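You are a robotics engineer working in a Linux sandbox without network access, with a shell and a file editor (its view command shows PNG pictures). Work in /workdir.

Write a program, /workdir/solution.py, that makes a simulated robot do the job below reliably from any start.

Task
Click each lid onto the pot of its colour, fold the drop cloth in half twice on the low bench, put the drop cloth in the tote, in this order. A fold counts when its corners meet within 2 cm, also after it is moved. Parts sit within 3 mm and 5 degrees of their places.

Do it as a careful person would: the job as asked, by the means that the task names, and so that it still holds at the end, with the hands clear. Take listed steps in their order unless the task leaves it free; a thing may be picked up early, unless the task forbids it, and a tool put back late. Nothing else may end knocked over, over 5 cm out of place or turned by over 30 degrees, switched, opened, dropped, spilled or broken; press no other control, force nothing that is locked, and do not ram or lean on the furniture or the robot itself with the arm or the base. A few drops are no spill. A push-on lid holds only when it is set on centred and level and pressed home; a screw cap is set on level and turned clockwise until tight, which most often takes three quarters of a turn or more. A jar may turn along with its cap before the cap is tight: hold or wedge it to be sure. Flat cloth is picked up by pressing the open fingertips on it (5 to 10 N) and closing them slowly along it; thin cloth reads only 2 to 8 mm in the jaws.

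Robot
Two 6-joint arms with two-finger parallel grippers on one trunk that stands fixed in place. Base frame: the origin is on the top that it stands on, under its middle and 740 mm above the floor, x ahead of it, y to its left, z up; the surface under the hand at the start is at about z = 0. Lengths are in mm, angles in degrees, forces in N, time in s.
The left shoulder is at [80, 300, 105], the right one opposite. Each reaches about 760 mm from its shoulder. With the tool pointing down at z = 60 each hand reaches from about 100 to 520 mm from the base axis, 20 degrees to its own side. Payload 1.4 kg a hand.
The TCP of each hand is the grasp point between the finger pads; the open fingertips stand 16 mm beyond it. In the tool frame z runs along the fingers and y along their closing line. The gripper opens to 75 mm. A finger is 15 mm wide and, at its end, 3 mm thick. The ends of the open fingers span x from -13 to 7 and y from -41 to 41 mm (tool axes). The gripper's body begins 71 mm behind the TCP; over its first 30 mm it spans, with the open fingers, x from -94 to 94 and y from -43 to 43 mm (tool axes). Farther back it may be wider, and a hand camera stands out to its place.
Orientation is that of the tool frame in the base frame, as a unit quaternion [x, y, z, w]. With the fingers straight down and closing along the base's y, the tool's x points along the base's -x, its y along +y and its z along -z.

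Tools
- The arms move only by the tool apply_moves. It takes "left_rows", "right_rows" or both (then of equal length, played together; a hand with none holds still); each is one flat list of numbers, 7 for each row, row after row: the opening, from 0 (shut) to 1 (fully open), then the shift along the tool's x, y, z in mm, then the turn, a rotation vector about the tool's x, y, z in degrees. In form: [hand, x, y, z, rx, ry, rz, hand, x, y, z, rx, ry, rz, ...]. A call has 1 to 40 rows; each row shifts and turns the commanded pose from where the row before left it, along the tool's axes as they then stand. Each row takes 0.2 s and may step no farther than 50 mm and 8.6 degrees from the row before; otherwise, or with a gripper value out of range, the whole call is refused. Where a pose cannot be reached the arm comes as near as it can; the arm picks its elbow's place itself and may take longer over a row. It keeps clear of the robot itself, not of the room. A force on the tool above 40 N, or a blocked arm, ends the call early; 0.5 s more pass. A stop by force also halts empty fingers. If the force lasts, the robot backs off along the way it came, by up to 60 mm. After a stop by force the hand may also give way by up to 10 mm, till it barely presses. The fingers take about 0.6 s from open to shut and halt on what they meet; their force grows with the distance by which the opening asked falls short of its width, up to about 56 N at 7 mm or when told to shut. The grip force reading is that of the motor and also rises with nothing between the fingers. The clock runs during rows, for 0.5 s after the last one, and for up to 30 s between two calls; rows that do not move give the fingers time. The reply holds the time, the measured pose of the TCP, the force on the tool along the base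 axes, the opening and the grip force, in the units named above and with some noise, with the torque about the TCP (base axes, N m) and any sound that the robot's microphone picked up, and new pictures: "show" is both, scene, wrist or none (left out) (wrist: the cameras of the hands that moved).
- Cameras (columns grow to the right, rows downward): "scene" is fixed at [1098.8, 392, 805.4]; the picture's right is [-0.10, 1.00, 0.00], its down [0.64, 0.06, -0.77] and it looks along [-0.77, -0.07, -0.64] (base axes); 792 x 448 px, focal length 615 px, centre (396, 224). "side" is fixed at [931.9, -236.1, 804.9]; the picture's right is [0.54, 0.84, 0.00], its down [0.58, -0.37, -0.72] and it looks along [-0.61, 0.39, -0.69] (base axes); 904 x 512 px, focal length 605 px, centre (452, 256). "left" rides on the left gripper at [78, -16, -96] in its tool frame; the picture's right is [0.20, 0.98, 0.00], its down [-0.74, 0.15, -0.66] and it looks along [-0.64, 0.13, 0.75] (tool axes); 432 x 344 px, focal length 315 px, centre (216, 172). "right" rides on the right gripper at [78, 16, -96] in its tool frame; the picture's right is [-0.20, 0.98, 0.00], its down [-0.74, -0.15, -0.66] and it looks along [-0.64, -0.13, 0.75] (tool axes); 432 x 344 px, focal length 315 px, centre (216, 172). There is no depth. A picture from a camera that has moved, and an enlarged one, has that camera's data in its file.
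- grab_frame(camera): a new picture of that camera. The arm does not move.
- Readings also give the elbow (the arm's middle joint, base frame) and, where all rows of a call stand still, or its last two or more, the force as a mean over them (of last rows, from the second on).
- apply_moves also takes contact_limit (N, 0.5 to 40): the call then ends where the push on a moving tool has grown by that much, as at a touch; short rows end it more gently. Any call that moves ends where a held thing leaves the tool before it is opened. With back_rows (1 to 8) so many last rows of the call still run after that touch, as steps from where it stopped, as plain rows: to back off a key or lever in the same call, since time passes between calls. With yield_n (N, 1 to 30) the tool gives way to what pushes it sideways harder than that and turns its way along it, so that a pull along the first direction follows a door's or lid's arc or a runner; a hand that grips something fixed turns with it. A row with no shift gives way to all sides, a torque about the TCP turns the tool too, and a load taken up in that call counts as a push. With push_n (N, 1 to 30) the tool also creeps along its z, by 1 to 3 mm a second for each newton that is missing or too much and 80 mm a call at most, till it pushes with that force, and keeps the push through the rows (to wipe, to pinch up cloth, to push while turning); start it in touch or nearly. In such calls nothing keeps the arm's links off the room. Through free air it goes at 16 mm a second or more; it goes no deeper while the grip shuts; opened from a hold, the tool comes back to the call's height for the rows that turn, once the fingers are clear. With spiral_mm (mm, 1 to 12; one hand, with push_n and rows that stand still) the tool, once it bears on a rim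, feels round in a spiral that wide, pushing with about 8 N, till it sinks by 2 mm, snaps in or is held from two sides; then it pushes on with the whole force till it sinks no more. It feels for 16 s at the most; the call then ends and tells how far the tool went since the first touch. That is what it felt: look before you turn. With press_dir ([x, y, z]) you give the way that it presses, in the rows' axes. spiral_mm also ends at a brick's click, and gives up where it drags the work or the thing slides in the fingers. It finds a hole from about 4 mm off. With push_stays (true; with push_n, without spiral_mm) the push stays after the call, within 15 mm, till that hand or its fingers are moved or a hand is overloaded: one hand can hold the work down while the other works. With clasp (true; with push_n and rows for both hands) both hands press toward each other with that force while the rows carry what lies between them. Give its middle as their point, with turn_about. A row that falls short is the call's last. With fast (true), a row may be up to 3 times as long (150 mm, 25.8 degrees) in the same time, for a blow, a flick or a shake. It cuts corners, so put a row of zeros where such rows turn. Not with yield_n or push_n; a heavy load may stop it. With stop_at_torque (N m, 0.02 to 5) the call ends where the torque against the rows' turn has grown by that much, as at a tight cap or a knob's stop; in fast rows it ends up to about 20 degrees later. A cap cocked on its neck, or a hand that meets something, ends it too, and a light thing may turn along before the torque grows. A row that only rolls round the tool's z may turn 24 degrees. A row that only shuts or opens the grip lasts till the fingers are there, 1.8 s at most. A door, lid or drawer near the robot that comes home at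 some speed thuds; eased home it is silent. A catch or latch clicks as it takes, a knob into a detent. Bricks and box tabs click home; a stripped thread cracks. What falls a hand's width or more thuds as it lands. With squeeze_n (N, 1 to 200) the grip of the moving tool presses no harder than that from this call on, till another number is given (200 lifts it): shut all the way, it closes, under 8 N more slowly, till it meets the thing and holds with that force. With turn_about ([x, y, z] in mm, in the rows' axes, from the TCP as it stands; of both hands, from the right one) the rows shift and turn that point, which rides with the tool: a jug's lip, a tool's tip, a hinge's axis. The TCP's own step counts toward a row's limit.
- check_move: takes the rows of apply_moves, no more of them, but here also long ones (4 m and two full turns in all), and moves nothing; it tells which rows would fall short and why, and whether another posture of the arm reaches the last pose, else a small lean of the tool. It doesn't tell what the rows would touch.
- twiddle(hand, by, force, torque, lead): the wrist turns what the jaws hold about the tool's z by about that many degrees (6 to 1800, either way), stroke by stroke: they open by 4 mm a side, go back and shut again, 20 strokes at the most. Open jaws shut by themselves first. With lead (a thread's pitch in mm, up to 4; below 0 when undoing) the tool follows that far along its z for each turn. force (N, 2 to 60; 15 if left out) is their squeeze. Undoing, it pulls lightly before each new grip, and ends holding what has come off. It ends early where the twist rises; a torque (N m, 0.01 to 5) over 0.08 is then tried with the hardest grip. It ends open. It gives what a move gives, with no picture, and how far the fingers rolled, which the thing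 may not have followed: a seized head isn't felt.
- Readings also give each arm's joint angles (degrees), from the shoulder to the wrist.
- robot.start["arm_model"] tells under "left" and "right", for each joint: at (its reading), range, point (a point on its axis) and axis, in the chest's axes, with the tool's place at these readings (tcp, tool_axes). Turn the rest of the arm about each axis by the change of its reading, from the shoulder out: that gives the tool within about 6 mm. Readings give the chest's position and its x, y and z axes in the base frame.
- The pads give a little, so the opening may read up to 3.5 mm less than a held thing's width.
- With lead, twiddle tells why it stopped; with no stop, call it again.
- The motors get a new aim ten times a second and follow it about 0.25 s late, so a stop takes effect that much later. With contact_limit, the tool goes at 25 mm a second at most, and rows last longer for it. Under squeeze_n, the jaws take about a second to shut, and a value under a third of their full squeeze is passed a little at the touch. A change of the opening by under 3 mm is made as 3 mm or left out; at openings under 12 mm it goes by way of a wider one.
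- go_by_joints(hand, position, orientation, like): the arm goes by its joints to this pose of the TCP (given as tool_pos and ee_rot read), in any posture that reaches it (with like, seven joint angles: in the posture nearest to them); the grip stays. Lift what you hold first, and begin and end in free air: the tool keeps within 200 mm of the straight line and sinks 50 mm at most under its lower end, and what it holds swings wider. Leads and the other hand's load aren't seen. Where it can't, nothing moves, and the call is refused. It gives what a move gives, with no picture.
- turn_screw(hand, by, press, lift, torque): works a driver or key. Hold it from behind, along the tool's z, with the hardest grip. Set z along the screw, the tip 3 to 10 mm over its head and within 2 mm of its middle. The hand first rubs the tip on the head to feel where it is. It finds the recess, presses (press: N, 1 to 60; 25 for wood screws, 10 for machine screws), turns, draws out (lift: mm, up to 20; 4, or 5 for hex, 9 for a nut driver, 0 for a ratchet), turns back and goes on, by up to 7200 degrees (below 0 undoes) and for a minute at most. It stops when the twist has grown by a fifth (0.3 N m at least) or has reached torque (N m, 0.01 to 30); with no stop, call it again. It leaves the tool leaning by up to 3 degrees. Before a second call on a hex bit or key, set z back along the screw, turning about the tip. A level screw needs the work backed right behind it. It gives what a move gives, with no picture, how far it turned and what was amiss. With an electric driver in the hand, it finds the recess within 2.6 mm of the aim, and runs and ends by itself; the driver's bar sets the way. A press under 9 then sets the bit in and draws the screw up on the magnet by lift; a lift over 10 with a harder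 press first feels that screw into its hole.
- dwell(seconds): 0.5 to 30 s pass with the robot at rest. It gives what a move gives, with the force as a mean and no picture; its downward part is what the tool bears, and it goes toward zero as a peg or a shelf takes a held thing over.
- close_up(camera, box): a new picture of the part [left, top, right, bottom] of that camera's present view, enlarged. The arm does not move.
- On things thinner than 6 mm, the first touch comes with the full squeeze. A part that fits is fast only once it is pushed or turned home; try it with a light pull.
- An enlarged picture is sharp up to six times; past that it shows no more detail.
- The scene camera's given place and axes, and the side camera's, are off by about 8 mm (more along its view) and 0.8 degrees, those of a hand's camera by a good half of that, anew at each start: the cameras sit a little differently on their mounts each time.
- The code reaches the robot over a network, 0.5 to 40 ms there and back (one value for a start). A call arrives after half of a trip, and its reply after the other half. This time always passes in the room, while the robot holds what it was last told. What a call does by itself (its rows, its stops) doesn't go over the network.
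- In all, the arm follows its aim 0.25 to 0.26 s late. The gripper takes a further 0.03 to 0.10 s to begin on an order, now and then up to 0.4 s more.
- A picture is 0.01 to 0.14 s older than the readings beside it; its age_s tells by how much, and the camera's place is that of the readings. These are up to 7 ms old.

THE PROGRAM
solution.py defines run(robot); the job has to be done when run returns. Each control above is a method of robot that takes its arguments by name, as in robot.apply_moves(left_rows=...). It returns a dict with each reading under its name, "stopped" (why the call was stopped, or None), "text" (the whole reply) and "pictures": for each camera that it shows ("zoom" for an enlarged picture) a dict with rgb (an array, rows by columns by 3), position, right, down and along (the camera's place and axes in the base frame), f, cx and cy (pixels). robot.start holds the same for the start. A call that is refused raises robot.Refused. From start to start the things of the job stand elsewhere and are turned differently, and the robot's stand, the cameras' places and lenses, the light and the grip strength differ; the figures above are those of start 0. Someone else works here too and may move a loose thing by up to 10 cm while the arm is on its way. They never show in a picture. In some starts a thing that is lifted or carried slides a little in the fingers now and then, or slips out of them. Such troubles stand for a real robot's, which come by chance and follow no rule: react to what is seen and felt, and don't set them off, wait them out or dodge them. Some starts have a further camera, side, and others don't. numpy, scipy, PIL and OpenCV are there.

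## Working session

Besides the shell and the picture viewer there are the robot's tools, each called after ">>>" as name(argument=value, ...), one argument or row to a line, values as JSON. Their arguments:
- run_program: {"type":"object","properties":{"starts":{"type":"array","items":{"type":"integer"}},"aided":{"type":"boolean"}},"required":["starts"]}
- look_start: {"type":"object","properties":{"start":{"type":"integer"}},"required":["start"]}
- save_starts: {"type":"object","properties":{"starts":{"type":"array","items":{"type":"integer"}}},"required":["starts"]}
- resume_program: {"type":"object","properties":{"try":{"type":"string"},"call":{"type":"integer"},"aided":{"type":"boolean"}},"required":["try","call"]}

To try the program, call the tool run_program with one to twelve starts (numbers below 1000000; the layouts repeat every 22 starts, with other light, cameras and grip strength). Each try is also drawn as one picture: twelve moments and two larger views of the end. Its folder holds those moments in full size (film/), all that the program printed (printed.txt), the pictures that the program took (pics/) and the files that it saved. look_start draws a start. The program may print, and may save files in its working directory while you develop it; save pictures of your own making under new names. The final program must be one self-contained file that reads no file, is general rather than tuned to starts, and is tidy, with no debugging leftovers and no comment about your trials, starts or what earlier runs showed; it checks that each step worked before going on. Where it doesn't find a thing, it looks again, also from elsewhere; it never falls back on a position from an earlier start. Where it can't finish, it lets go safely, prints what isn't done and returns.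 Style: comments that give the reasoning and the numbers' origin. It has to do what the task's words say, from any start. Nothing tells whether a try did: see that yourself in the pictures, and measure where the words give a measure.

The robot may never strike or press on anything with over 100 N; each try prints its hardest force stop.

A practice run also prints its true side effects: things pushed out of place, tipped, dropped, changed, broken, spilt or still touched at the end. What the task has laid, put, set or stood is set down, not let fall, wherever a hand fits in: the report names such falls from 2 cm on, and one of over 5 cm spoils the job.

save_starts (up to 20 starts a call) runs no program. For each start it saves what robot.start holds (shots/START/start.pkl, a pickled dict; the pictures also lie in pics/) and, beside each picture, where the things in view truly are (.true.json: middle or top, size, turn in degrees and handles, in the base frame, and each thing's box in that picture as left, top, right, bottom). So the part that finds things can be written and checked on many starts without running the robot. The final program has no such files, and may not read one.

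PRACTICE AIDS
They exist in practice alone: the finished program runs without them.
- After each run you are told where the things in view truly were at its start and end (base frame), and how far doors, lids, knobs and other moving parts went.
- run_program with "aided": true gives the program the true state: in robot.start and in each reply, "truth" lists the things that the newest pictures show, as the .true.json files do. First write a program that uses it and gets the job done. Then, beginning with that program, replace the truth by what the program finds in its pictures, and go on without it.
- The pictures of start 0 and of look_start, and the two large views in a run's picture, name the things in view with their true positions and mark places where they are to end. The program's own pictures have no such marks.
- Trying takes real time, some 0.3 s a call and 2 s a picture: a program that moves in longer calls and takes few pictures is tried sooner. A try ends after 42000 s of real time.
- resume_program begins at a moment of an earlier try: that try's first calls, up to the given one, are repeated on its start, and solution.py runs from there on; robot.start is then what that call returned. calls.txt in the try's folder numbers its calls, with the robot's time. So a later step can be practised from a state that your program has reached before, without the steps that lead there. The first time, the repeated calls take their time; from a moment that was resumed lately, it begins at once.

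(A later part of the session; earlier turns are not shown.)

```bash
cd /workdir; for r in 085_start1 085_start12 085_start13 085_start14 085_start15 085_start19 085_start3 085_start5 085_start7 089_start19 096_start19 097_start19 098_start19 099_start19 100_start19 103_start6 104_start27 104_start40 108_start19 112_start19; do echo "== $r"; grep -E "## (laid|scooped|stow|stowed|end)|MAX" runs/$r/notes.txt | grep -oE "^[0-9]+|## [a-z]+|MAX [0-9]+" | tr '\n' ' ' | tail -c 330; echo; done; cat exp/util.py | head -90 | cut -c1-220
```

```text
== 085_start1
86 ## end 459 ## scooped 462 ## stow 465 ## stow 468 ## stow 471 ## stow 474 ## stow 477 ## stow 488 ## stowed 
== 085_start12
76 ## end 226 ## end 354 ## end 474 ## end 793 ## scooped 796 ## stow 799 ## stow 802 ## stow 805 ## stow 808 ## stow 811 ## stow 828 ## stowed 
== 085_start13
85 ## end 269 ## end 395 ## end 757 ## scooped 760 ## stow 763 ## stow 766 ## stow 769 ## stow 772 ## stow 775 ## stow 786 ## stowed 
== 085_start14
81 ## end 197 ## end 526 ## scooped 529 ## stow 532 ## stow 535 ## stow 538 ## stow 541 ## stow 544 ## stow 555 ## stowed 
== 085_start15
102 ## end 446 ## scooped 449 ## stow 452 ## stow 455 ## stow 458 ## stow 461 ## stow 464 ## stow 475 ## stowed 
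== 085_start19
84 ## end 383 ## scooped 386 ## stow 389 ## stow 392 ## stow 395 ## stow 398 ## stow 401 ## stow 412 ## stowed 
== 085_start3
99 ## end 427 ## end 926 ## scooped 929 ## stow 932 ## stow 935 ## stow 938 ## stow 941 ## stow 944 ## stow 961 ## stowed 
== 085_start5
85 ## end 802 ## scooped 805 ## stow 808 ## stow 811 ## stow 814 ## stow 817 ## stow 820 ## stow 831 ## stowed 
== 085_start7
87 ## end 235 ## end 376 ## end 687 ## scooped 690 ## stow 693 ## stow 696 ## stow 699 ## stow 702 ## stow 705 ## stow 722 ## stowed 
== 089_start19
249 ## scooped 252 ## stow 257 ## stow 268 ## stowed 304 ## end 
== 096_start19
X 579 55 MAX 487 76 MAX 357 80 MAX 360 91 MAX 364 140 MAX 304 143 MAX 317 149 MAX 156 154 MAX 158 159 MAX 159 168 MAX 161 173 MAX 169 202 MAX 170 217 MAX 170 242 ## scooped 242 MAX 169 245 ## stow 245 MAX 169 250 ## stow 250 MAX 216 255 ## stow 255 MAX 227 260 ## stow 260 MAX 235 269 ## stowed 269 MAX 236 279 ## end 279 MAX 236 
== 097_start19
3 MAX 591 8 MAX 497 17 MAX 383 46 MAX 355 50 MAX 580 55 MAX 491 76 MAX 349 82 MAX 355 93 MAX 359 131 MAX 304 134 MAX 309 140 MAX 148 145 MAX 96 150 MAX 69 159 MAX 35 164 MAX 22 175 MAX 19 194 MAX 24 210 ## scooped 210 MAX 26 213 ## stow 213 MAX 29 218 ## stow 218 MAX 30 229 ## stowed 229 MAX 30 253 ## end 253 MAX 29 
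== 098_start19
2 MAX 19 17 MAX 24 29 MAX 21 45 ## scooped 45 MAX 21 48 ## stow 48 MAX 19 53 ## stow 53 MAX 67 64 ## stowed 64 MAX 36 88 ## end 88 MAX 40 
== 099_start19
2 MAX 19 17 MAX 25 29 MAX 24 41 MAX 33 53 MAX 38 65 MAX 38 77 MAX 39 93 ## scooped 93 MAX 38 96 ## stow 96 MAX 30 101 ## stow 101 MAX 25 112 ## stowed 112 MAX 25 122 ## end 122 MAX 26 
== 100_start19
2 MAX 19 22 ## scooped 22 MAX 19 25 ## stow 25 MAX 19 28 ## stow 28 MAX 19 31 ## stow 31 MAX 18 34 ## stow 34 MAX 14 39 ## stow 39 MAX 16 50 ## stowed 50 MAX 16 60 ## end 60 MAX 17 
== 103_start6
9 797 MAX 381 830 MAX 362 834 MAX 597 839 MAX 506 857 MAX 355 861 MAX 356 872 MAX 359 899 MAX 350 931 MAX 290 934 MAX 300 940 MAX 141 945 MAX 111 950 MAX 76 959 MAX 43 964 MAX 22 975 MAX 20 993 MAX 20 1011 ## scooped 1011 MAX 20 1014 ## stow 1014 MAX 18 1019 ## stow 1019 MAX 14 1030 ## stowed 1030 MAX 14 1039 ## end 1039 MAX 14 
== 104_start27
3 MAX 200 714 ## stowed 714 MAX 203 737 ## end 737 MAX 203 759 MAX 203 788 MAX 204 817 MAX 174 848 ## end 848 MAX 238 879 MAX 190 888 MAX 318 912 MAX 473 925 MAX 527 930 MAX 557 953 MAX 499 958 MAX 393 977 MAX 400 998 MAX 422 1009 MAX 451 1014 MAX 459 1033 MAX 434 1055 MAX 381 1065 MAX 444 1070 MAX 450 1093 MAX 516 1098 MAX 330 
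== 104_start40
54 MAX 45 710 MAX 197 720 MAX 387 745 MAX 455 758 MAX 547 763 MAX 519 795 MAX 482 800 MAX 408 843 MAX 542 848 MAX 540 873 MAX 580 878 MAX 431 909 MAX 539 914 MAX 520 978 MAX 587 981 MAX 575 986 MAX 521 990 MAX 600 995 MAX 512 1010 MAX 378 1041 MAX 356 1045 MAX 580 1050 MAX 491 1064 MAX 581 1069 MAX 491 1090 MAX 588 1095 MAX 464 
== 108_start19
3 MAX 591 8 MAX 499 29 MAX 354 54 MAX 356 129 MAX 357 152 MAX 357 195 MAX 301 198 MAX 306 204 MAX 148 209 MAX 104 214 MAX 74 245 MAX 13 294 MAX 9 331 MAX 9 368 MAX 16 387 ## scooped 387 MAX 15 391 ## stow 391 MAX 34 396 ## stow 396 MAX 12 
== 112_start19
3 MAX 591 8 MAX 499 54 MAX 356 79 MAX 323 82 MAX 301 88 MAX 146 93 MAX 109 98 MAX 94 129 ## laid 129 MAX 29 164 MAX 16 198 MAX 16 233 MAX 13 267 MAX 14 301 MAX 13 375 ## scooped 375 MAX 22 379 ## stow 379 MAX 42 384 ## stow 384 MAX 58 395 ## stowed 395 MAX 58 461 MAX 91 496 MAX 89 532 MAX 79 561 ## end 561 MAX 79 
CLOSE=[True]
def V(*a): return np.array(a,float)
def truth_corners(m): return np.array([t for t in m.robot.truth if t['name']=='drop cloth'][0]['own_corners'])
def see(m,text,arm=None,corner=None,shoot=True):
    if arm:
        if not (m.robot.truth and CLOSE[0]): return
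        if shoot: keep(m,m.hand_shot(arm),text)
        c=truth_corners(m);R=turn(2,corner.inward);ks=np.flatnonzero(norm(c-corner.place)<70)
        return note('  #',text,arm.name,'tip',(arm.tip-corner.place)@R,'o',arm.opening,{int(k):((c[k]-corner.place)@R).round().astype(int).tolist() for k in ks})
    if not m.robot.truth: return note('##',text,'t=%.0f'%m.reply['clock'])
    t=[]
    for s in m.fixed_shots():
        keep(m,s,text);t=[t for t in m.robot.truth if t['name']=='drop cloth'] or t
    if not t: note('##',text,'not in view');return
    c=np.array(t[0]['own_corners'])
    note('##',text,'t=%.0f'%m.reply['clock'],c.astype(int).tolist(),'sides',norm(c-np.roll(c,-1,0)).astype(int),[(a.name[0],int(norm(c-a.tip).argmin()),int(norm(c-a.tip).min()),a.opening,'F' if a.hold.fit else 'N' if a.h
```

```bash
cd /workdir/dev; cat kept.py | cut -c1-200 | head -30; python3 ks.py "10[348]" "(scooped|stow|stowed) F" 6 | tail -3
```

```text
import sys,glob,pickle,numpy as np,cv2
sys.path.insert(0,'/workdir/dev')
import lib
from cam import sheet
np.set_printoptions(precision=1,suppress=True,linewidth=170)
def shots(pat):
    out=[]
    for f in sorted(glob.glob('/workdir/runs/'+pat+'*/kept.pkl')):
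        h=open(f,'rb')
        while True:
            try: d=pickle.load(h)
            except EOFError: break
            s=lib.Shot.__new__(lib.Shot);s.__dict__.update(d);s.size=np.array(s.rgb.shape[1::-1])
            s.hidden=np.unpackbits(d['hidden'])[:s.size.prod()].reshape(s.rgb.shape[:2]);s.name=f.split('/')[-2].replace('_start','/')+':%d'%s.call
            out.append(s)
    return out
def label(im,t): cv2.putText(im,t,(3,12),0,.42,(255,0,255),1);return im
```

```bash
cd /workdir/dev; free -m; timeout 500 python3 ks.py "1{00,03_start6,08}" "x" 6 2>&1 | tail -1; cat > ks2.py <<'E'
"""ks2.py regex cols RUN...: like ks.py for several runs, streaming"""
from kept import *
import re
cols=int(sys.argv[2]);W=1700//cols
ims=[]
for r in sys.argv[3:]:
  for s in shots(r):
    t='%s %s %s'%(s.name,s.tag,'H' if s.hand else 'F')
    if not re.search(sys.argv[1],t): continue
    im=s.rgb
    if not s.hand and s.corners is not None:
        P=np.vstack([s.corners,[s.middle],2*np.array(s.middle)-s.corners]);u=s.pixel(P);c=(u.min(0)+u.max(0))/2;h=max(np.ptp(u[:,0])/2,np.ptp(u[:,1])/2/.8)+90/s.mm_per_pixel(P.mean(0));k=W/2/h
        im=cv2.warpAffine(im,np.array([[k,0,W/2-k*c[0]],[0,k,W*.4-k*c[1]]]),(W,int(W*.8)),flags=cv2.INTER_CUBIC)
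    else: im=cv2.resize(im,(W,int(W*im.shape[0]/im.shape[1])),interpolation=cv2.INTER_AREA)[:int(W*.8)].copy()
    ims.append(label(im,t[:-2]))
print(len(ims));sheet(ims,cols,'/workdir/view/a.png')
E
python3 ks2.py "(scooped|stow|stowed) F" 6 100_start19 103_start6 108_start19 | tail -3
```

```text
               total        used        free      shared  buff/cache   available
Mem:            3984         253        3828          13          54        3731
Swap:              0           0           0
ValueError: max() iterable argument is empty
28
```

View /workdir/view/a.png

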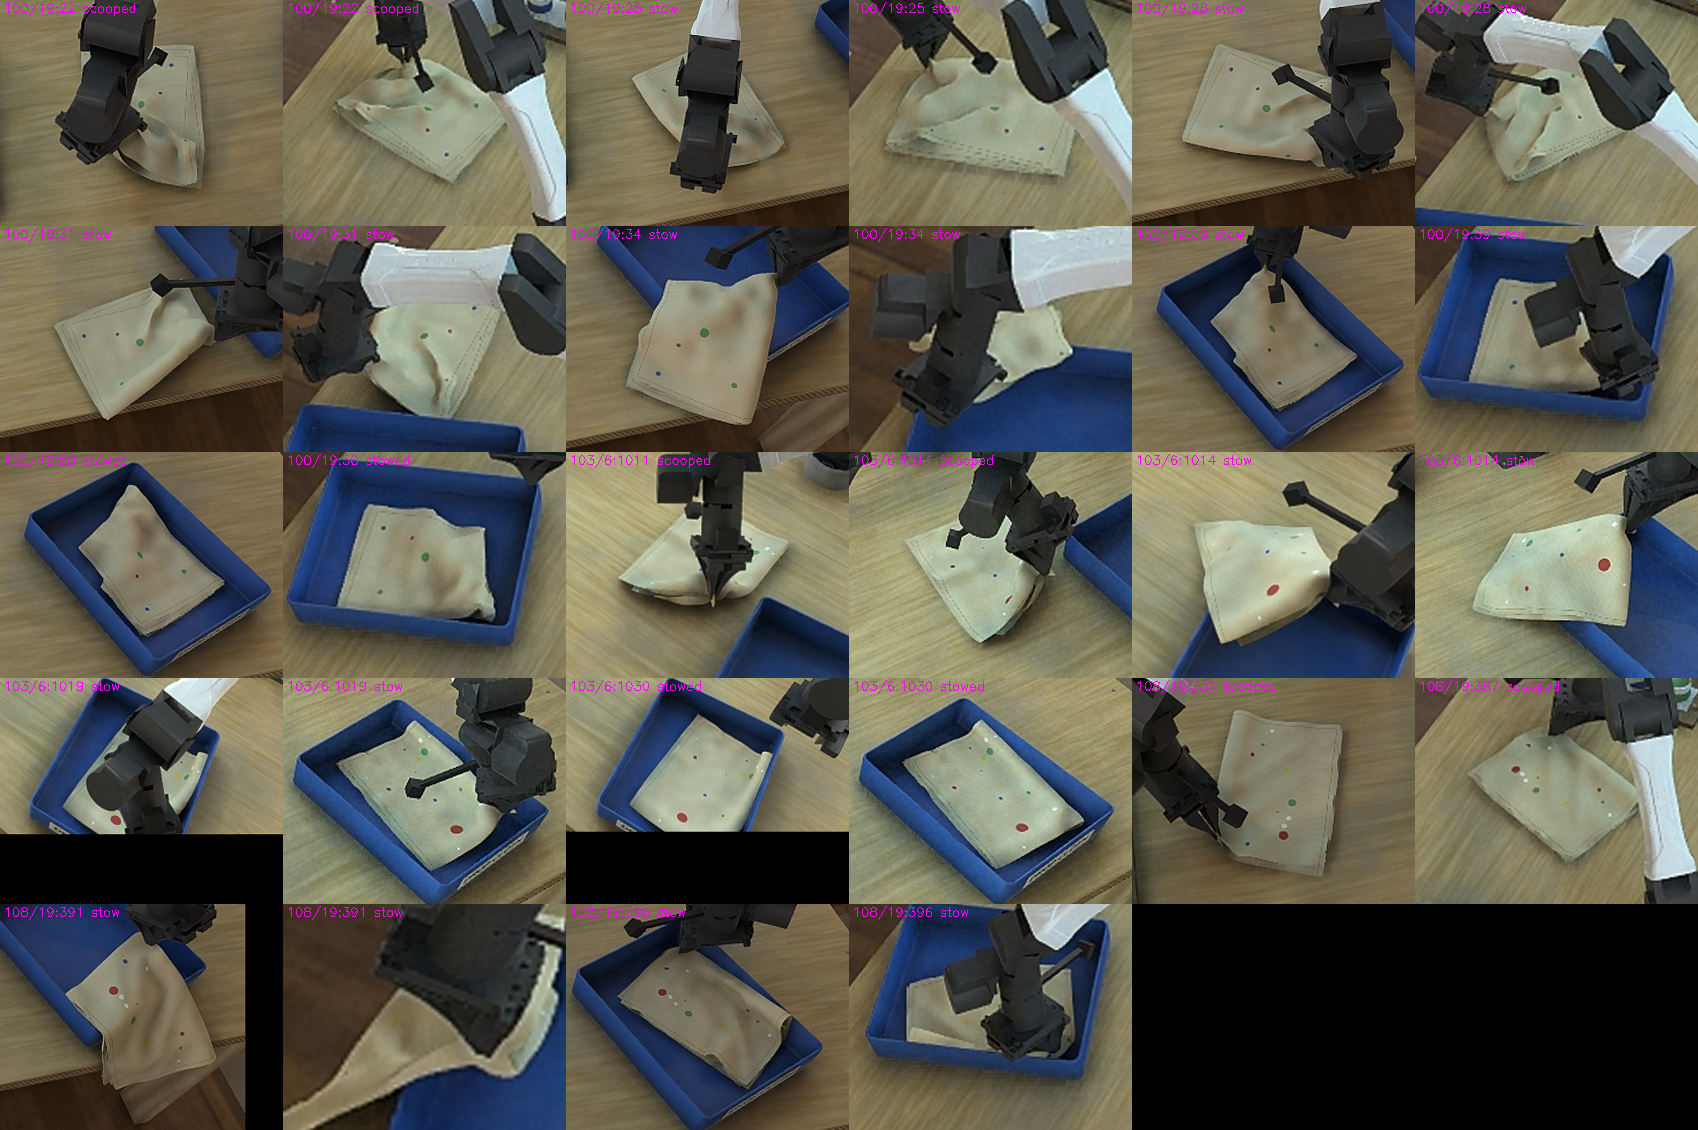

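```bash
cd /workdir/dev; python3 ks2.py "(laid|scooped|stow|stowed) F" 6 104_start27 104_start40 097_start19 098_start19 | tail -3; grep -n "scooped" -B12 ../runs/104_start27/notes.txt | grep -E "MAX|shut|pinch" | cut -c1-200 | head; grep -n "scooped" -B12 -A22 ../runs/104_start40/notes.txt | grep -E "MAX|shut|pinch|TROUB" | cut -c1-200 | head -20
```

```text
32
411-685: pinch left Corner([464.  44.] in -109 angle 90 straight 0.00 hems [-0.3  0.8]) yaw -97.56 lean 15.00
413-692: shut [452.7  19.6  -4. ] 2.60 53.30
414-693:   # shut left tip [26.8 -2.5 -5. ] o 2.60 {}
368-616: pinch left Corner([506.9 138.9] in 128 angle 90 straight 0.00 hems [ 1.  -0.7]) yaw -55.99 lean 10.00
370-622: shut [490.6 159.1  -3.5] 2.90 57.90
371-623:   # shut left tip [25.9  0.4 -4.5] o 2.90 {}
373-625:   ## L2 L3 L4 [[-4, 2, 0], [21, -18, 2], [-7, -35, 15]] MAX 41 top 37.00 tip [-148. -227.   -4.] outline [[0, -246, 0], [21, -18, 2], [-170, -12, 16], [-163, -241, 1]]
377-629:   ## L2 L3 L4 [[-6, -4, 1], [27, -9, 0], [9, -33, 16]] MAX 38 top 123.00 tip [   8. -244.  103.] outline [[-129, -114, 9], [0, -258, 112], [97, -174, 17], [0, 0, 0]]
381-634:   ## L2 L3 L4 [[-8, 0, 2], [15, -26, 5], [-21, -36, 15]] MAX 45 top 66.00 tip [-136. -251.   27.] outline [[0, 0, 0], [-121, -17, 6], [-147, -258, 32], [0, -246, 0]]
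387-645:   ## L2 L3 L4 [[-8, 0, 2], [14, -27, 5], [-22, -36, 15]] MAX 45 top 63.00 tip [ 120. -351.  245.] outline [[0, 0, 0], [-121, -15, 6], [-160, -253, 11], [0, -246, 0]]
```

View /workdir/view/a.png

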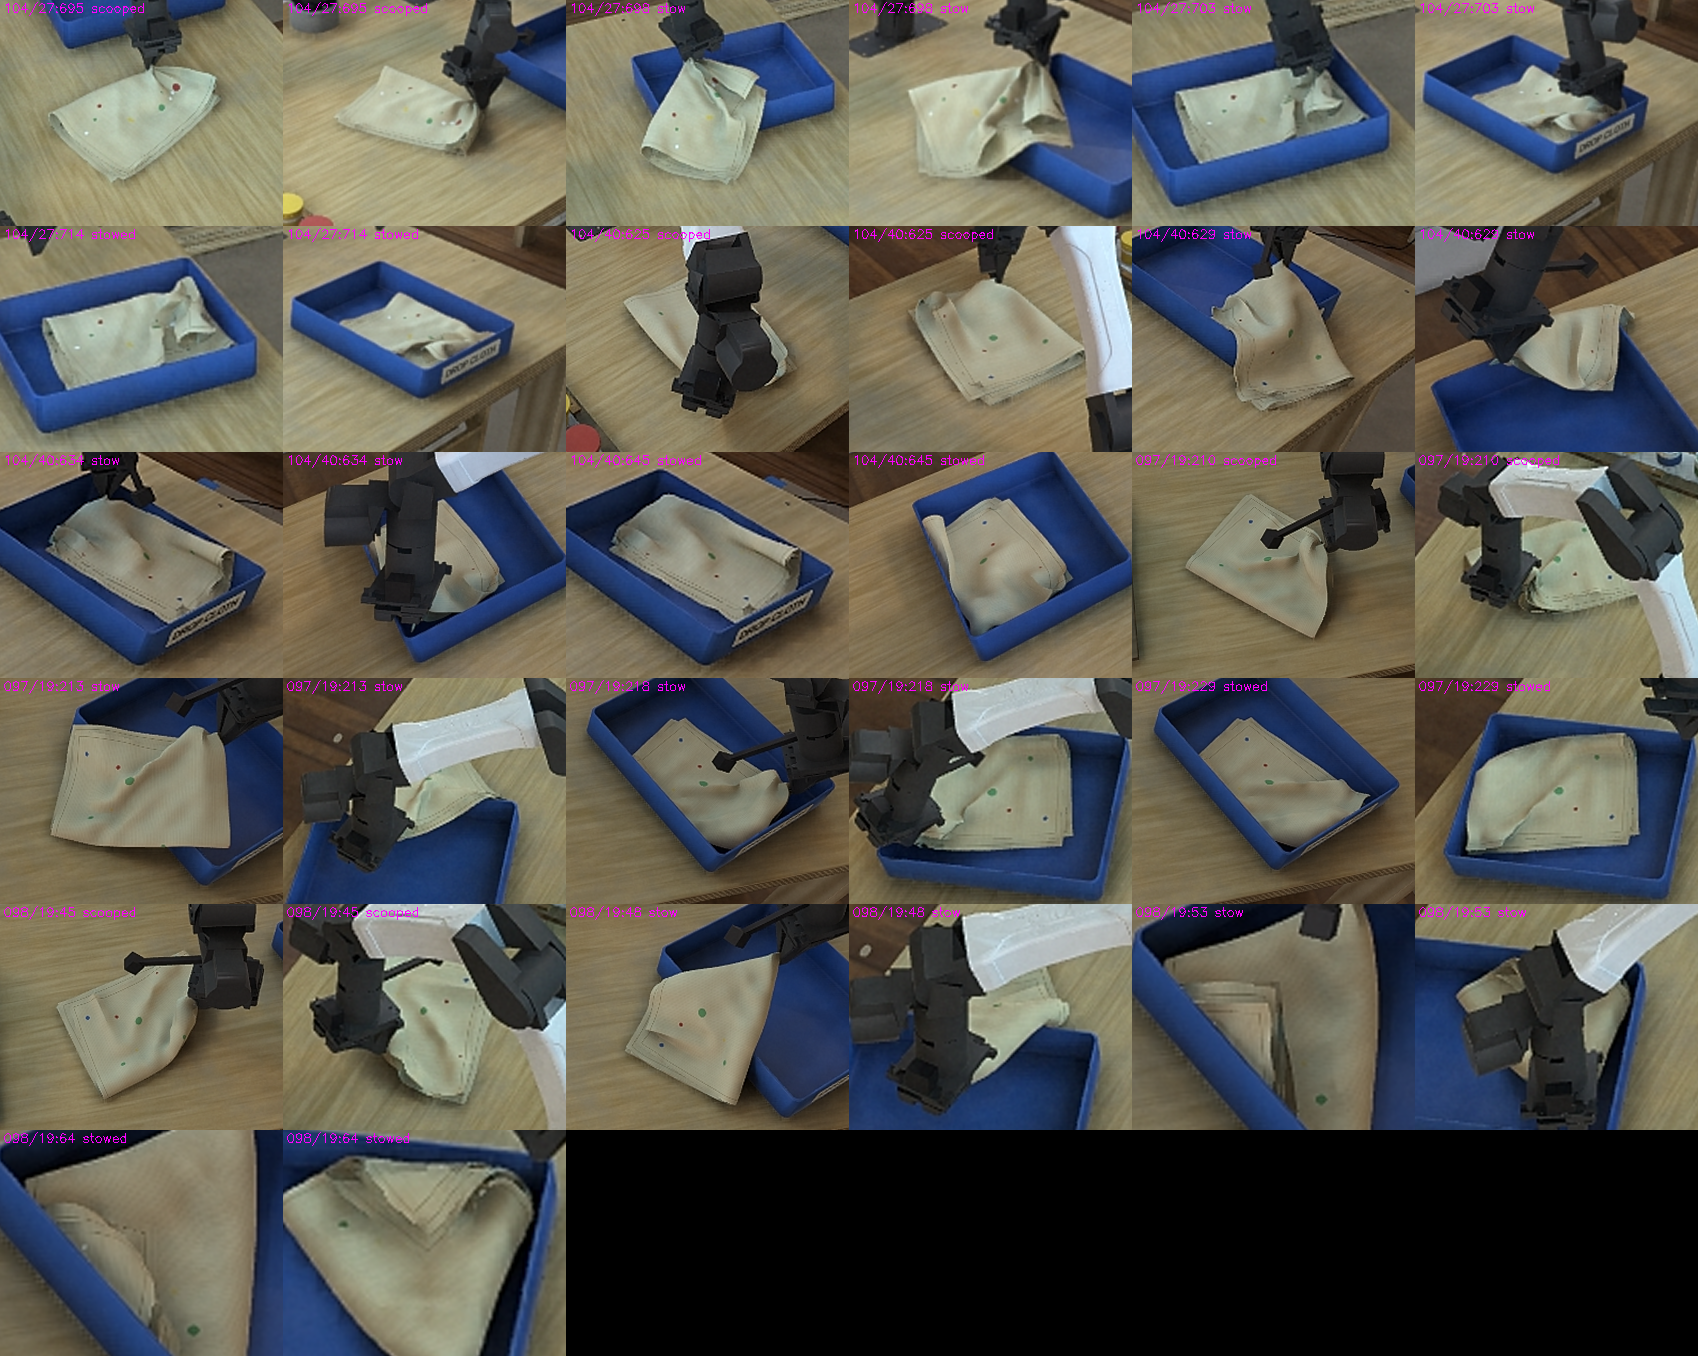

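```bash
cd /workdir; grep -E "# (placed|over|under|measured|let|shut|raised)|gap left|gap right|rest gap|drawn along" runs/112_start19/notes.txt | sed 's/\.  */ /g; s/  */ /g; s/, /,/g' | cut -c1-190 | head -75; grep -l shoved runs/*/notes.txt; grep -n "def slide" -A32 src/*.py | cut -c1-170; cat exp/lab_two.py exp/m_match.py
```

```text
21: drawn along [array([-0.4,-1.7,0 ]),array([0.2,1.8,0 ])]
25: # placed left tip [23.9 -3.5 6.7] o 1.50 {0: [26,2,24],3: [3,-8,0]}
29: # placed right tip [27.2 2.5 7.8] o 1.50 {1: [29,1,21],2: [5,-7,0]}
43: # over [ -6.3 -10.1 0 ] left tip [10.6 -2.3 46.9] o 45.50 {0: [-1,-16,5],3: [2,-7,0]}
47: # measured [-2.1 -0 0 ] left tip [ 2.1 -0.3 85 ] o 75.10 {0: [4,0,5],3: [8,8,0]}
47: gap left 10.36 under [[7.0,6.0,0.0]]
48: # over [-5.5 5.1 0 ] right tip [ 8.9 -1.4 41.9] o 44.40 {1: [3,4,4],2: [0,-3,0]}
52: # measured [3.2 4.6 0 ] right tip [-14.5 7 78.7] o 74.40 {1: [6,3,4],2: [3,-5,0]}
52: gap right 7.88 under [[3.0,-3.0,0.0]]
65: # shut left tip [18.7 3.1 -0.9] o 2.20 {1: [16,11,24],2: [17,2,9]}
67: # raised left tip [62.3 4.6 30.7] o 2.20 {}
77: # shut right tip [19.7 -0.9 0.4] o 2.20 {}
109: drawn along [array([-1.7,8.3,0 ])]
111: # placed left tip [33.4 18.4 10.4] o 2.20 {0: [3,-1,4],1: [33,13,38],2: [34,21,21],3: [5,7,0]}
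115: # let left tip [31.3 16.7 55.3] o 45.10 {0: [3,-2,1],1: [-4,14,1],2: [20,21,11],3: [4,6,0]}
123: # over [-7.7 12.5 0 ] left tip [12.2 -1.8 47.7] o 45.10 {0: [2,-2,1],1: [-4,14,0],2: [17,20,12],3: [4,6,0]}
127: # measured [18.4 12 0 ] left tip [ 2.3 0.9 84.9] o 75.10 {0: [10,-9,1],1: [3,6,0],2: [23,14,12],3: [11,-1,0]}
127: gap left 22.76 under [[15.0,-1.0,0.0],[6.0,-7.0,0.0]]
139: # shut left tip [37.5 9.2 0.7] o 1.90 {0: [3,-17,1],1: [-3,-1,0],2: [40,11,19],3: [5,-8,0]}
142: rest gap 16.54 covered [ 9.8 -0.6] shrunk [-0.5 -6.1]
142: # under [-0.7 2.8 0 ] left tip [93.1 0.3 55.3] o 1.90 {0: [7,-13,1],1: [1,2,0],3: [9,-5,0]}
144: drawn along [array([-0.5,0.8,0 ])]
148: # placed left tip [22.3 1.6 8 ] o 1.90 {0: [6,-17,0],1: [3,-5,8],2: [23,4,26],3: [9,-10,0]}
158: # over [-4 -5.7 0 ] left tip [ 7.7 1.7 46.6] o 44.80 {0: [5,-16,0],1: [0,0,0],2: [0,-14,8],3: [8,-7,0]}
162: # measured [-3.5 0.7 0 ] left tip [ 0.5 5.3 82.9] o 74.70 {0: [7,1,0],1: [1,17,0],2: [2,2,8],3: [9,10,0]}
162: gap left 21.30 under [[18.0,0.0,0.0],[9.0,-5.0,0.0]]
174: # shut left tip [19.1 -3.6 0.9] o 1.50 {0: [5,-11,0],1: [-1,4,1],2: [19,-9,6],3: [8,-3,0]}
177: rest gap 17.04 covered [9.7 2.5] shrunk [-3.2 2.5]
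177: # under [-0.7 2.1 0 ] left tip [87.5 3.9 55 ] o 1.50 {0: [8,-13,1],1: [1,1,0],3: [10,-4,0]}
179: drawn along [array([0.,0.,0.])]
182: # placed left tip [22 -2.5 9.1] o 1.50 {0: [8,-14,3],1: [2,0,0],2: [22,-8,14],3: [10,-6,0]}
192: # over [ 0 -6.1 0 ] left tip [10.7 -0.5 46.3] o 45.10 {0: [8,-14,1],1: [0,-1,0],2: [5,-10,11],3: [10,-7,0]}
196: # measured [-2.5 1.1 0 ] left tip [ 1.7 0.5 83.2] o 75.10 {0: [5,-3,1],1: [-3,11,0],2: [2,2,11],3: [7,5,0]}
196: gap left 19.50 under [[17.0,1.0,0.0],[8.0,-5.0,0.0]]
208: # shut left tip [19.4 -2.1 0.4] o 1.90 {0: [2,-13,1],1: [-2,0,1],2: [19,-5,15],3: [5,-4,0]}
211: rest gap 16.36 covered [9.7 1.9] shrunk [-1.2 -5.7]
211: # under [0.7 4.9 0 ] left tip [93.2 -0.1 55.3] o 1.90 {0: [6,-9,1],1: [2,3,0],3: [10,-1,0]}
213: drawn along [array([2 ,8.3,0 ])]
217: # placed left tip [22.2 2.1 8 ] o 1.90 {0: [7,-17,2],1: [2,-4,0],2: [23,-1,23],3: [9,-8,0]}
227: # over [-1.5 -4.3 0 ] left tip [10.6 2.3 46.8] o 44.80 {0: [7,-17,1],1: [0,-5,0],2: [5,-8,10],3: [9,-8,0]}
231: # measured [-1.4 4.2 0 ] left tip [-0.3 6.2 84.4] o 74.70 {0: [6,-3,1],1: [1,9,0],2: [5,6,10],3: [9,5,0]}
231: gap left 18.38 under [[17.0,0.0,0.0],[8.0,-6.0,0.0]]
243: # shut left tip [20.9 2.4 1.3] o 1.50 {0: [3,-15,2],1: [3,-1,1],2: [21,1,20],3: [7,-7,0]}
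246: rest gap 16.29 covered [9.7 1.7] shrunk [ 2.4 -6.8]
246: # under [1.4 6.4 0 ] left tip [90 -6.1 54 ] o 1.50 {0: [6,-9,1],1: [6,6,1],3: [10,-1,0]}
248: drawn along [array([ 3.8,-10.7,0 ])]
251: # placed left tip [26.4 3.3 9.8] o 1.50 {0: [3,2,0],1: [7,15,0],2: [25,2,29],3: [8,8,0]}
261: # over [-2.3 6.8 0 ] left tip [14.3 5.9 45.6] o 44.80 {0: [2,1,0],1: [6,15,0],2: [2,6,6],3: [8,8,0]}
265: # measured [-3.5 1.4 0 ] left tip [ 1.4 -1.2 85.1] o 74.70 {0: [4,-1,0],1: [3,14,0],2: [2,4,6],3: [7,8,0]}
265: gap left 22.34 under [[19.0,-2.0,0.0],[10.0,-8.0,0.0]]
277: # shut left tip [16.9 -2.1 -0.1] o 1.90 {0: [8,-7,0],1: [5,7,2],2: [17,-5,4],3: [10,1,0]}
280: rest gap 19.15 covered [12.9 -0.2] shrunk [-4.5 5 ]
280: # under [0 2.1 0 ] left tip [88.5 1.1 54.8] o 1.90 {0: [7,-13,0],1: [5,1,0],3: [9,-4,0]}
282: drawn along [array([ 2.6,-5.1,0 ])]
285: # placed left tip [22.6 -3.2 8.1] o 1.90 {0: [3,-8,1],1: [3,7,0],2: [22,-5,13],3: [7,0,0]}
295: # over [-3.3 0.2 0 ] left tip [13.3 1 48.7] o 45.10 {0: [1,-8,0],1: [2,5,0],2: [-1,-4,9],3: [6,-2,0]}
299: # measured [-3.2 0.4 0 ] left tip [ 1.9 1.5 83.5] o 75.10 {0: [5,-2,0],1: [3,11,0],2: [2,2,9],3: [9,5,0]}
299: gap left 21.95 under [[19.0,-3.0,0.0],[10.0,-8.0,0.0]]
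373: # shut left tip [21 -2.5 1.6] o 4.10 {}
399: # measured [7.8 5.7 0 ] left tip [ 3.1 16.7 84.9] o 74.70 {0: [1,5,4],1: [9,23,12],2: [7,33,21],3: [20,-23,14]}
436: # shut left tip [30.2 6 7.1] o 1.90 {0: [-1,1,4],1: [3,12,4],2: [26,27,16],3: [16,-22,7]}
439: rest gap 46.09 covered [0 0.] shrunk [-5 10.2]
439: # under [44.2 13.1 0 ] left tip [84.6 24.5 50.9] o 1.90 {0: [0,-6,4],1: [4,16,18],3: [29,-25,15]}
441: drawn along [array([ -0.9,-16.2,0 ])]
445: # placed left tip [70 -2.8 13.5] o 1.90 {0: [-3,-6,4],1: [14,26,11],3: [22,-29,14]}
455: # over [-16.9 -27.8 0 ] left tip [59.9 2.8 46.7] o 44.80 {0: [-19,-24,4],1: [-15,8,11],2: [47,20,47],3: [10,-42,14]}
459: # measured [38.2 19.8 0 ] left tip [ 31.1 -10.5 83.3] o 74.70 {0: [0,6,4],1: [14,34,11],3: [22,-21,14]}
459: gap left 43.01 under [[26.0,12.0,0.0]]
472: # shut left tip [56.1 24.5 6.3] o 1.90 {0: [11,1,10],1: [37,35,4],3: [38,-25,15]}
475: # under None left tip [91.1 4.5 56.8] o 1.90 {}
477: drawn along [array([0.,0.,0.])]
480: # placed left tip [57.9 24.6 12.8] o 1.90 {0: [10,5,5],1: [40,39,4],3: [37,-24,14]}
490: # over [9.4 3.6 0 ] left tip [48.2 28.6 50.5] o 45.10 {0: [10,8,4],1: [20,27,4],3: [36,-22,16]}
494: # measured [35 23.7 0 ] left tip [33.8 -8.5 82.9] o 75.10 {0: [0,6,4],1: [11,25,4],3: [24,-26,16]}
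494: gap left 42.26 under [[25.0,15.0,0.0]]
runs/089_start19/notes.txt
runs/092_start19/notes.txt
runs/096_start19/notes.txt
runs/097_start19/notes.txt
runs/098_start19/notes.txt
runs/099_start19/notes.txt
runs/103_start6/notes.txt
src/b_motion.py:290:    def slide(self, arm, place, shift, force, swings=(0,), ignore=(), cloth=()):
src/b_motion.py-291-        """The fingertips press on what lies there and slide it. False if they cannot get there."""
src/b_motion.py-292-        yaw, lean, swing = grid(np.arange(0, 360, 10), np.arange(-10, 41, 5), swings)
src/b_motion.py-293-        tips = np.linspace(place, place + shift, 9)
src/b_motion.py-294-        tools = tool_axes(yaw * DEG, lean * DEG, swing * DEG)[:, None]
src/b_motion.py-295-        low, high = (arm.for_tip(tips + up * UP, tools) for up in (0, 40))
src/b_motion.py-296-        room = np.minimum(arm.room_in_joints(low), arm.room_in_joints(high)).min(1)
src/b_motion.py-297-        cost = shortfall(room / DEG, 20, 4) / 2 + np.hypot(lean, swing) / 4
src/b_motion.py-298-        order = np.argsort(cost)[:300]
src/b_motion.py-299-        cost = cost[order] + shortfall(self.clearance(arm, low[order], None, ignore, 30).min(1), 35, 8) / 3
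src/b_motion.py-300-        best = order[cost.argmin()]
src/b_motion.py-301-        note('slide', shift, 'cost', cost.min(), yaw[best], lean[best], swing[best])
src/b_motion.py-302-        if np.isinf(cost.min()):
src/b_motion.py-303-            return False
src/b_motion.py-304-        self.among(list(cloth), lambda: self.travel(arm, high[best, 0]))
src/b_motion.py-305-        self.follow({arm: joint_line(arm.q, low[best, 0])}, 60, rest=1)
src/b_motion.py-306-        self.bear(arm, force * (0.3 * unit(shift) - UP))  # with that the bench holds back
src/b_motion.py-307-        self.follow({arm: low[best]}, 100, rest=1)
src/b_motion.py-308-        note('slid', arm.tip - tips[-1], self.reply[arm.name + '_force'])
src/b_motion.py-309-        self.bear(arm, 0 * UP, 2)
src/b_motion.py-310-        self.dip(arm, -50)
src/b_motion.py-311-        return True
PERM=[0,1,2,3]
def once19(robot):
    m=load(robot,'085_start19',Stower,'short');m.take(robot.start)
    for a in m.arms:
        a.wound=np.zeros(6);a.push=np.zeros(3);a.hold=None;a.grip=min(1,a.opening/JAW);m.reset_aim(a);a.wish=a.pose[1]
    return m,{m.near:Corner(V(378,391,1),-72*DEG),m.far:Corner(V(221.3,70.7,1),17*DEG)}
_see=see
def see(m,text,arm=None,corner=None,shoot=True):
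    _see(m,text,arm,corner,shoot)
    t=[t for t in m.robot.truth if t['name']=='drop cloth']
    if t and not arm:
        c=truth_corners(m)[PERM];d=c[:,None]-c;o=np.array(t[0]['corners']);e=o[np.abs(norm(o-c[0])-250).argmin()]-c[0];R=turn(2,heading(e)+np.pi/2)
        note('  ## L2 L3 L4',((c[[3,2,1]]-c[0])@R).round().astype(int).tolist(),'MAX %.0f'%norm(d).max(),'top',t[0]['top_z'],'tip',((m.near.tip-c[0])@R).round(),'outline',((o-c[0])@R).round().astype(int).tolist())
_lo=Folder.lower_onto
def lo(s,lower,layers,shift=0.0):
    if layers==5: shift=shift+turn(2,lower[s.near].inward)@V(14,16,0)
    return _lo(s,lower,layers,shift)
Folder.lower_onto=lo
_ms=Folder.match_stack
Folder.match_stack=lambda s,arm,stack,sure:_ms(s,arm,stack,False)
def main2(robot):
    m=setup(robot);f=m.plan_fold();f.origin=f(15)
    lower=m.double_over(f,WIDTH,m.strain_of_both_folds)
    print(m.stow(m.fold_again(m.match_corners(lower))))
```

```bash
cd /workdir/dev; cat ms.py | cut -c1-260; python3 ms.py 112 4 420 | tail -2
```

```text
"""ms.py RUN cols W [skip]: the enlarged views at each measurement, with true corners"""
from kept import *
import re,os
ims=[];W=int(sys.argv[3])
for d in sorted(glob.glob('/workdir/runs/%s*'%sys.argv[1])):
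    pat=os.path.basename(d)
    calls={int(l.split(':')[0]):l for l in open(d+'/notes.txt') if '# measured' in l}
    if not calls: continue
    for s in shots(pat):
        if s.call in calls and s.name.split(':')[0]==pat.replace('_start','/'):
            im=s.rgb.copy();k=W/im.shape[1];im=cv2.resize(im,None,fx=k,fy=k,interpolation=cv2.INTER_AREA)
            for j,u in enumerate(s.pixel(s.corners)*k):
                if np.abs(u).max()<3000: cv2.circle(im,tuple(int(x) for x in u),2,(255,0,0),-1);cv2.putText(im,str(j),(int(u[0])+4,int(u[1])-4),0,.4,(255,0,0),1)
            ims.append(label(im,s.name[4:]))
print(len(ims));k=int(sys.argv[4]) if len(sys.argv)>4 else 0;sheet(ims[k:k+4*int(sys.argv[2])],int(sys.argv[2]),'/workdir/view/a.png')
12
```

View /workdir/view/a.png

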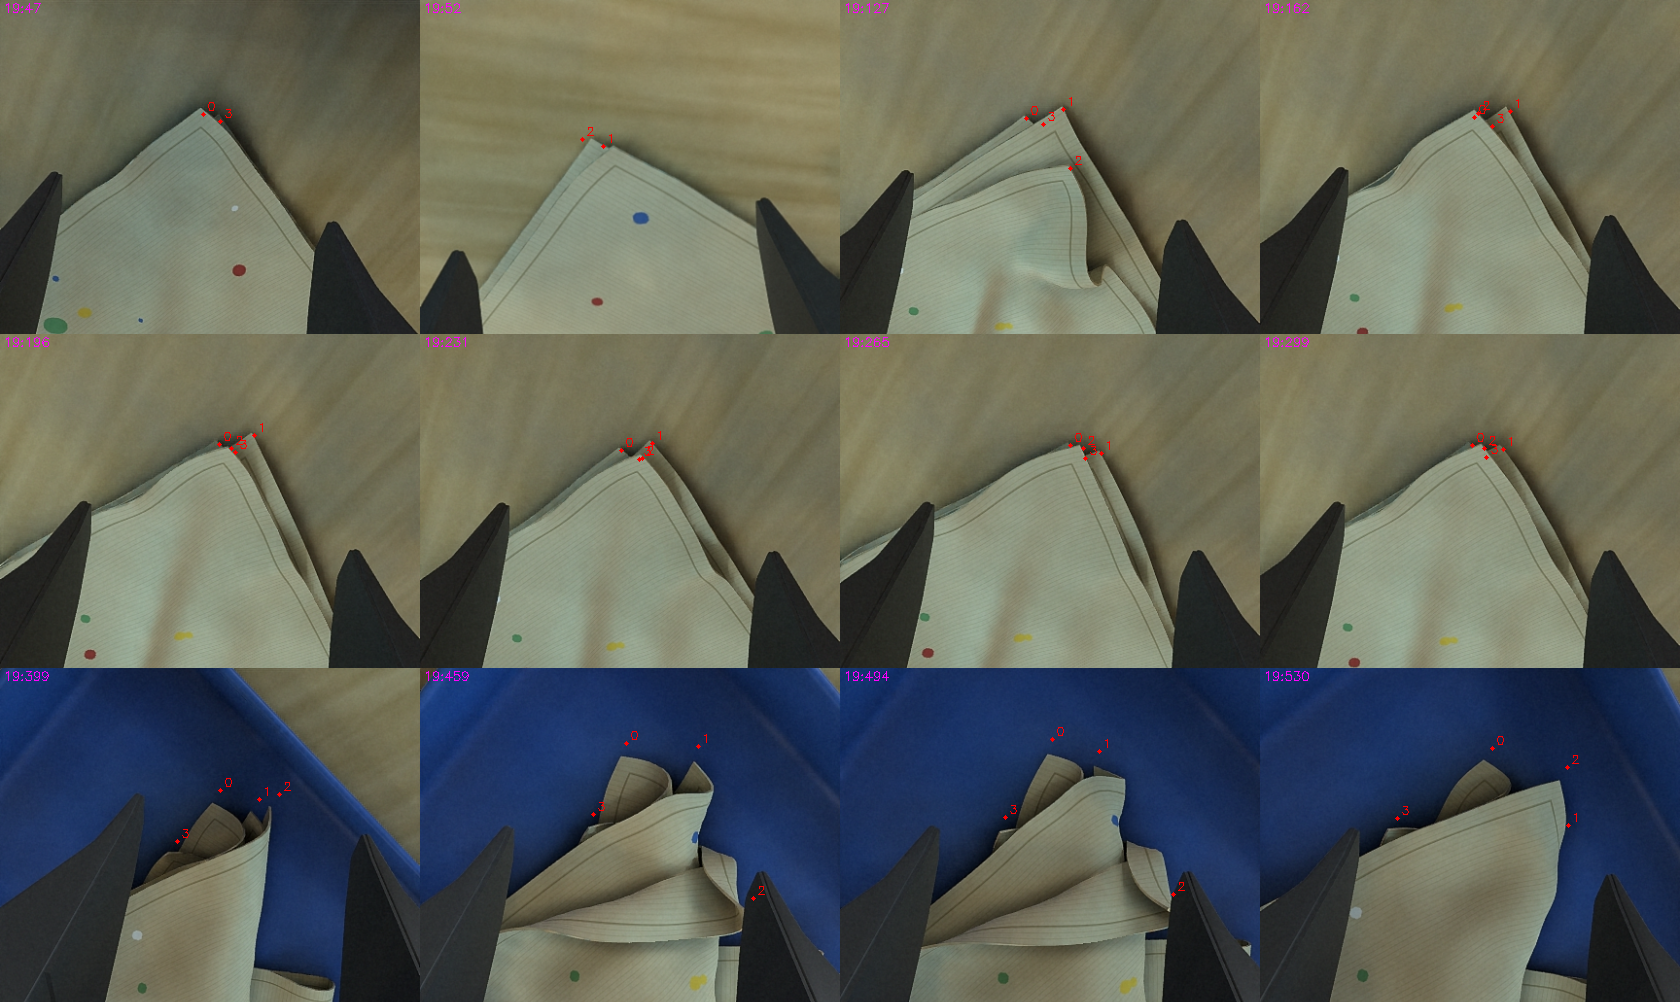

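```bash
cd /workdir/dev; cat lib.py | head -5 | cut -c1-200; grep -n "def keep" -A14 ../exp/util.py ../build.py ../src/*.py | cut -c1-250 | head -30; for r in 105 106 107 108 109 110 111 112; do echo $r $(grep -c "# measured" ../runs/${r}_start19/notes.txt) $(grep -c "# over" ../runs/${r}_start19/notes.txt) $(grep -c "# under" ../runs/${r}_start19/notes.txt); done; python3 hv.py 4 420 112_start19:43-43 112_start19:48-48 112_start19:123-123 112_start19:142-142 112_start19:158-158 112_start19:192-192 112_start19:227-227 112_start19:246-246 112_start19:261-261 112_start19:295-295 112_start19:439-439 112_start19:109-109| tail -1
```

```text
import itertools
from contextlib import suppress
from dataclasses import dataclass, replace
from functools import cached_property, lru_cache

../build.py:3:open('/workdir/dev/lib.py','w').write(src+'\ndef note(*a): print(*a)\ndef keep(*a): pass\ndef see(*a): pass\ndef save(*a,**k): pass\n')
../build.py-4-if len(sys.argv)>1:
../build.py-5-    open('/workdir/solution.py','w').write(src+'\n\n'+open('/workdir/dev/devtools.py').read()+'\n\n'+open(sys.argv[1]).read())
../build.py-6-else:
../build.py-7-    src+=open(glob.glob('/workdir/src/z_*.py')[0]).read()
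../build.py-8-    open('/workdir/solution.py','w').write(re.sub(r'(?m)^ *(note|keep|see|save)\(.*\n','',src))
105 0 0 0
106 0 0 0
107 0 0 0
108 5 5 0
109 2 2 0
110 0 0 0
111 2 2 0
112 12 11 8
12
```

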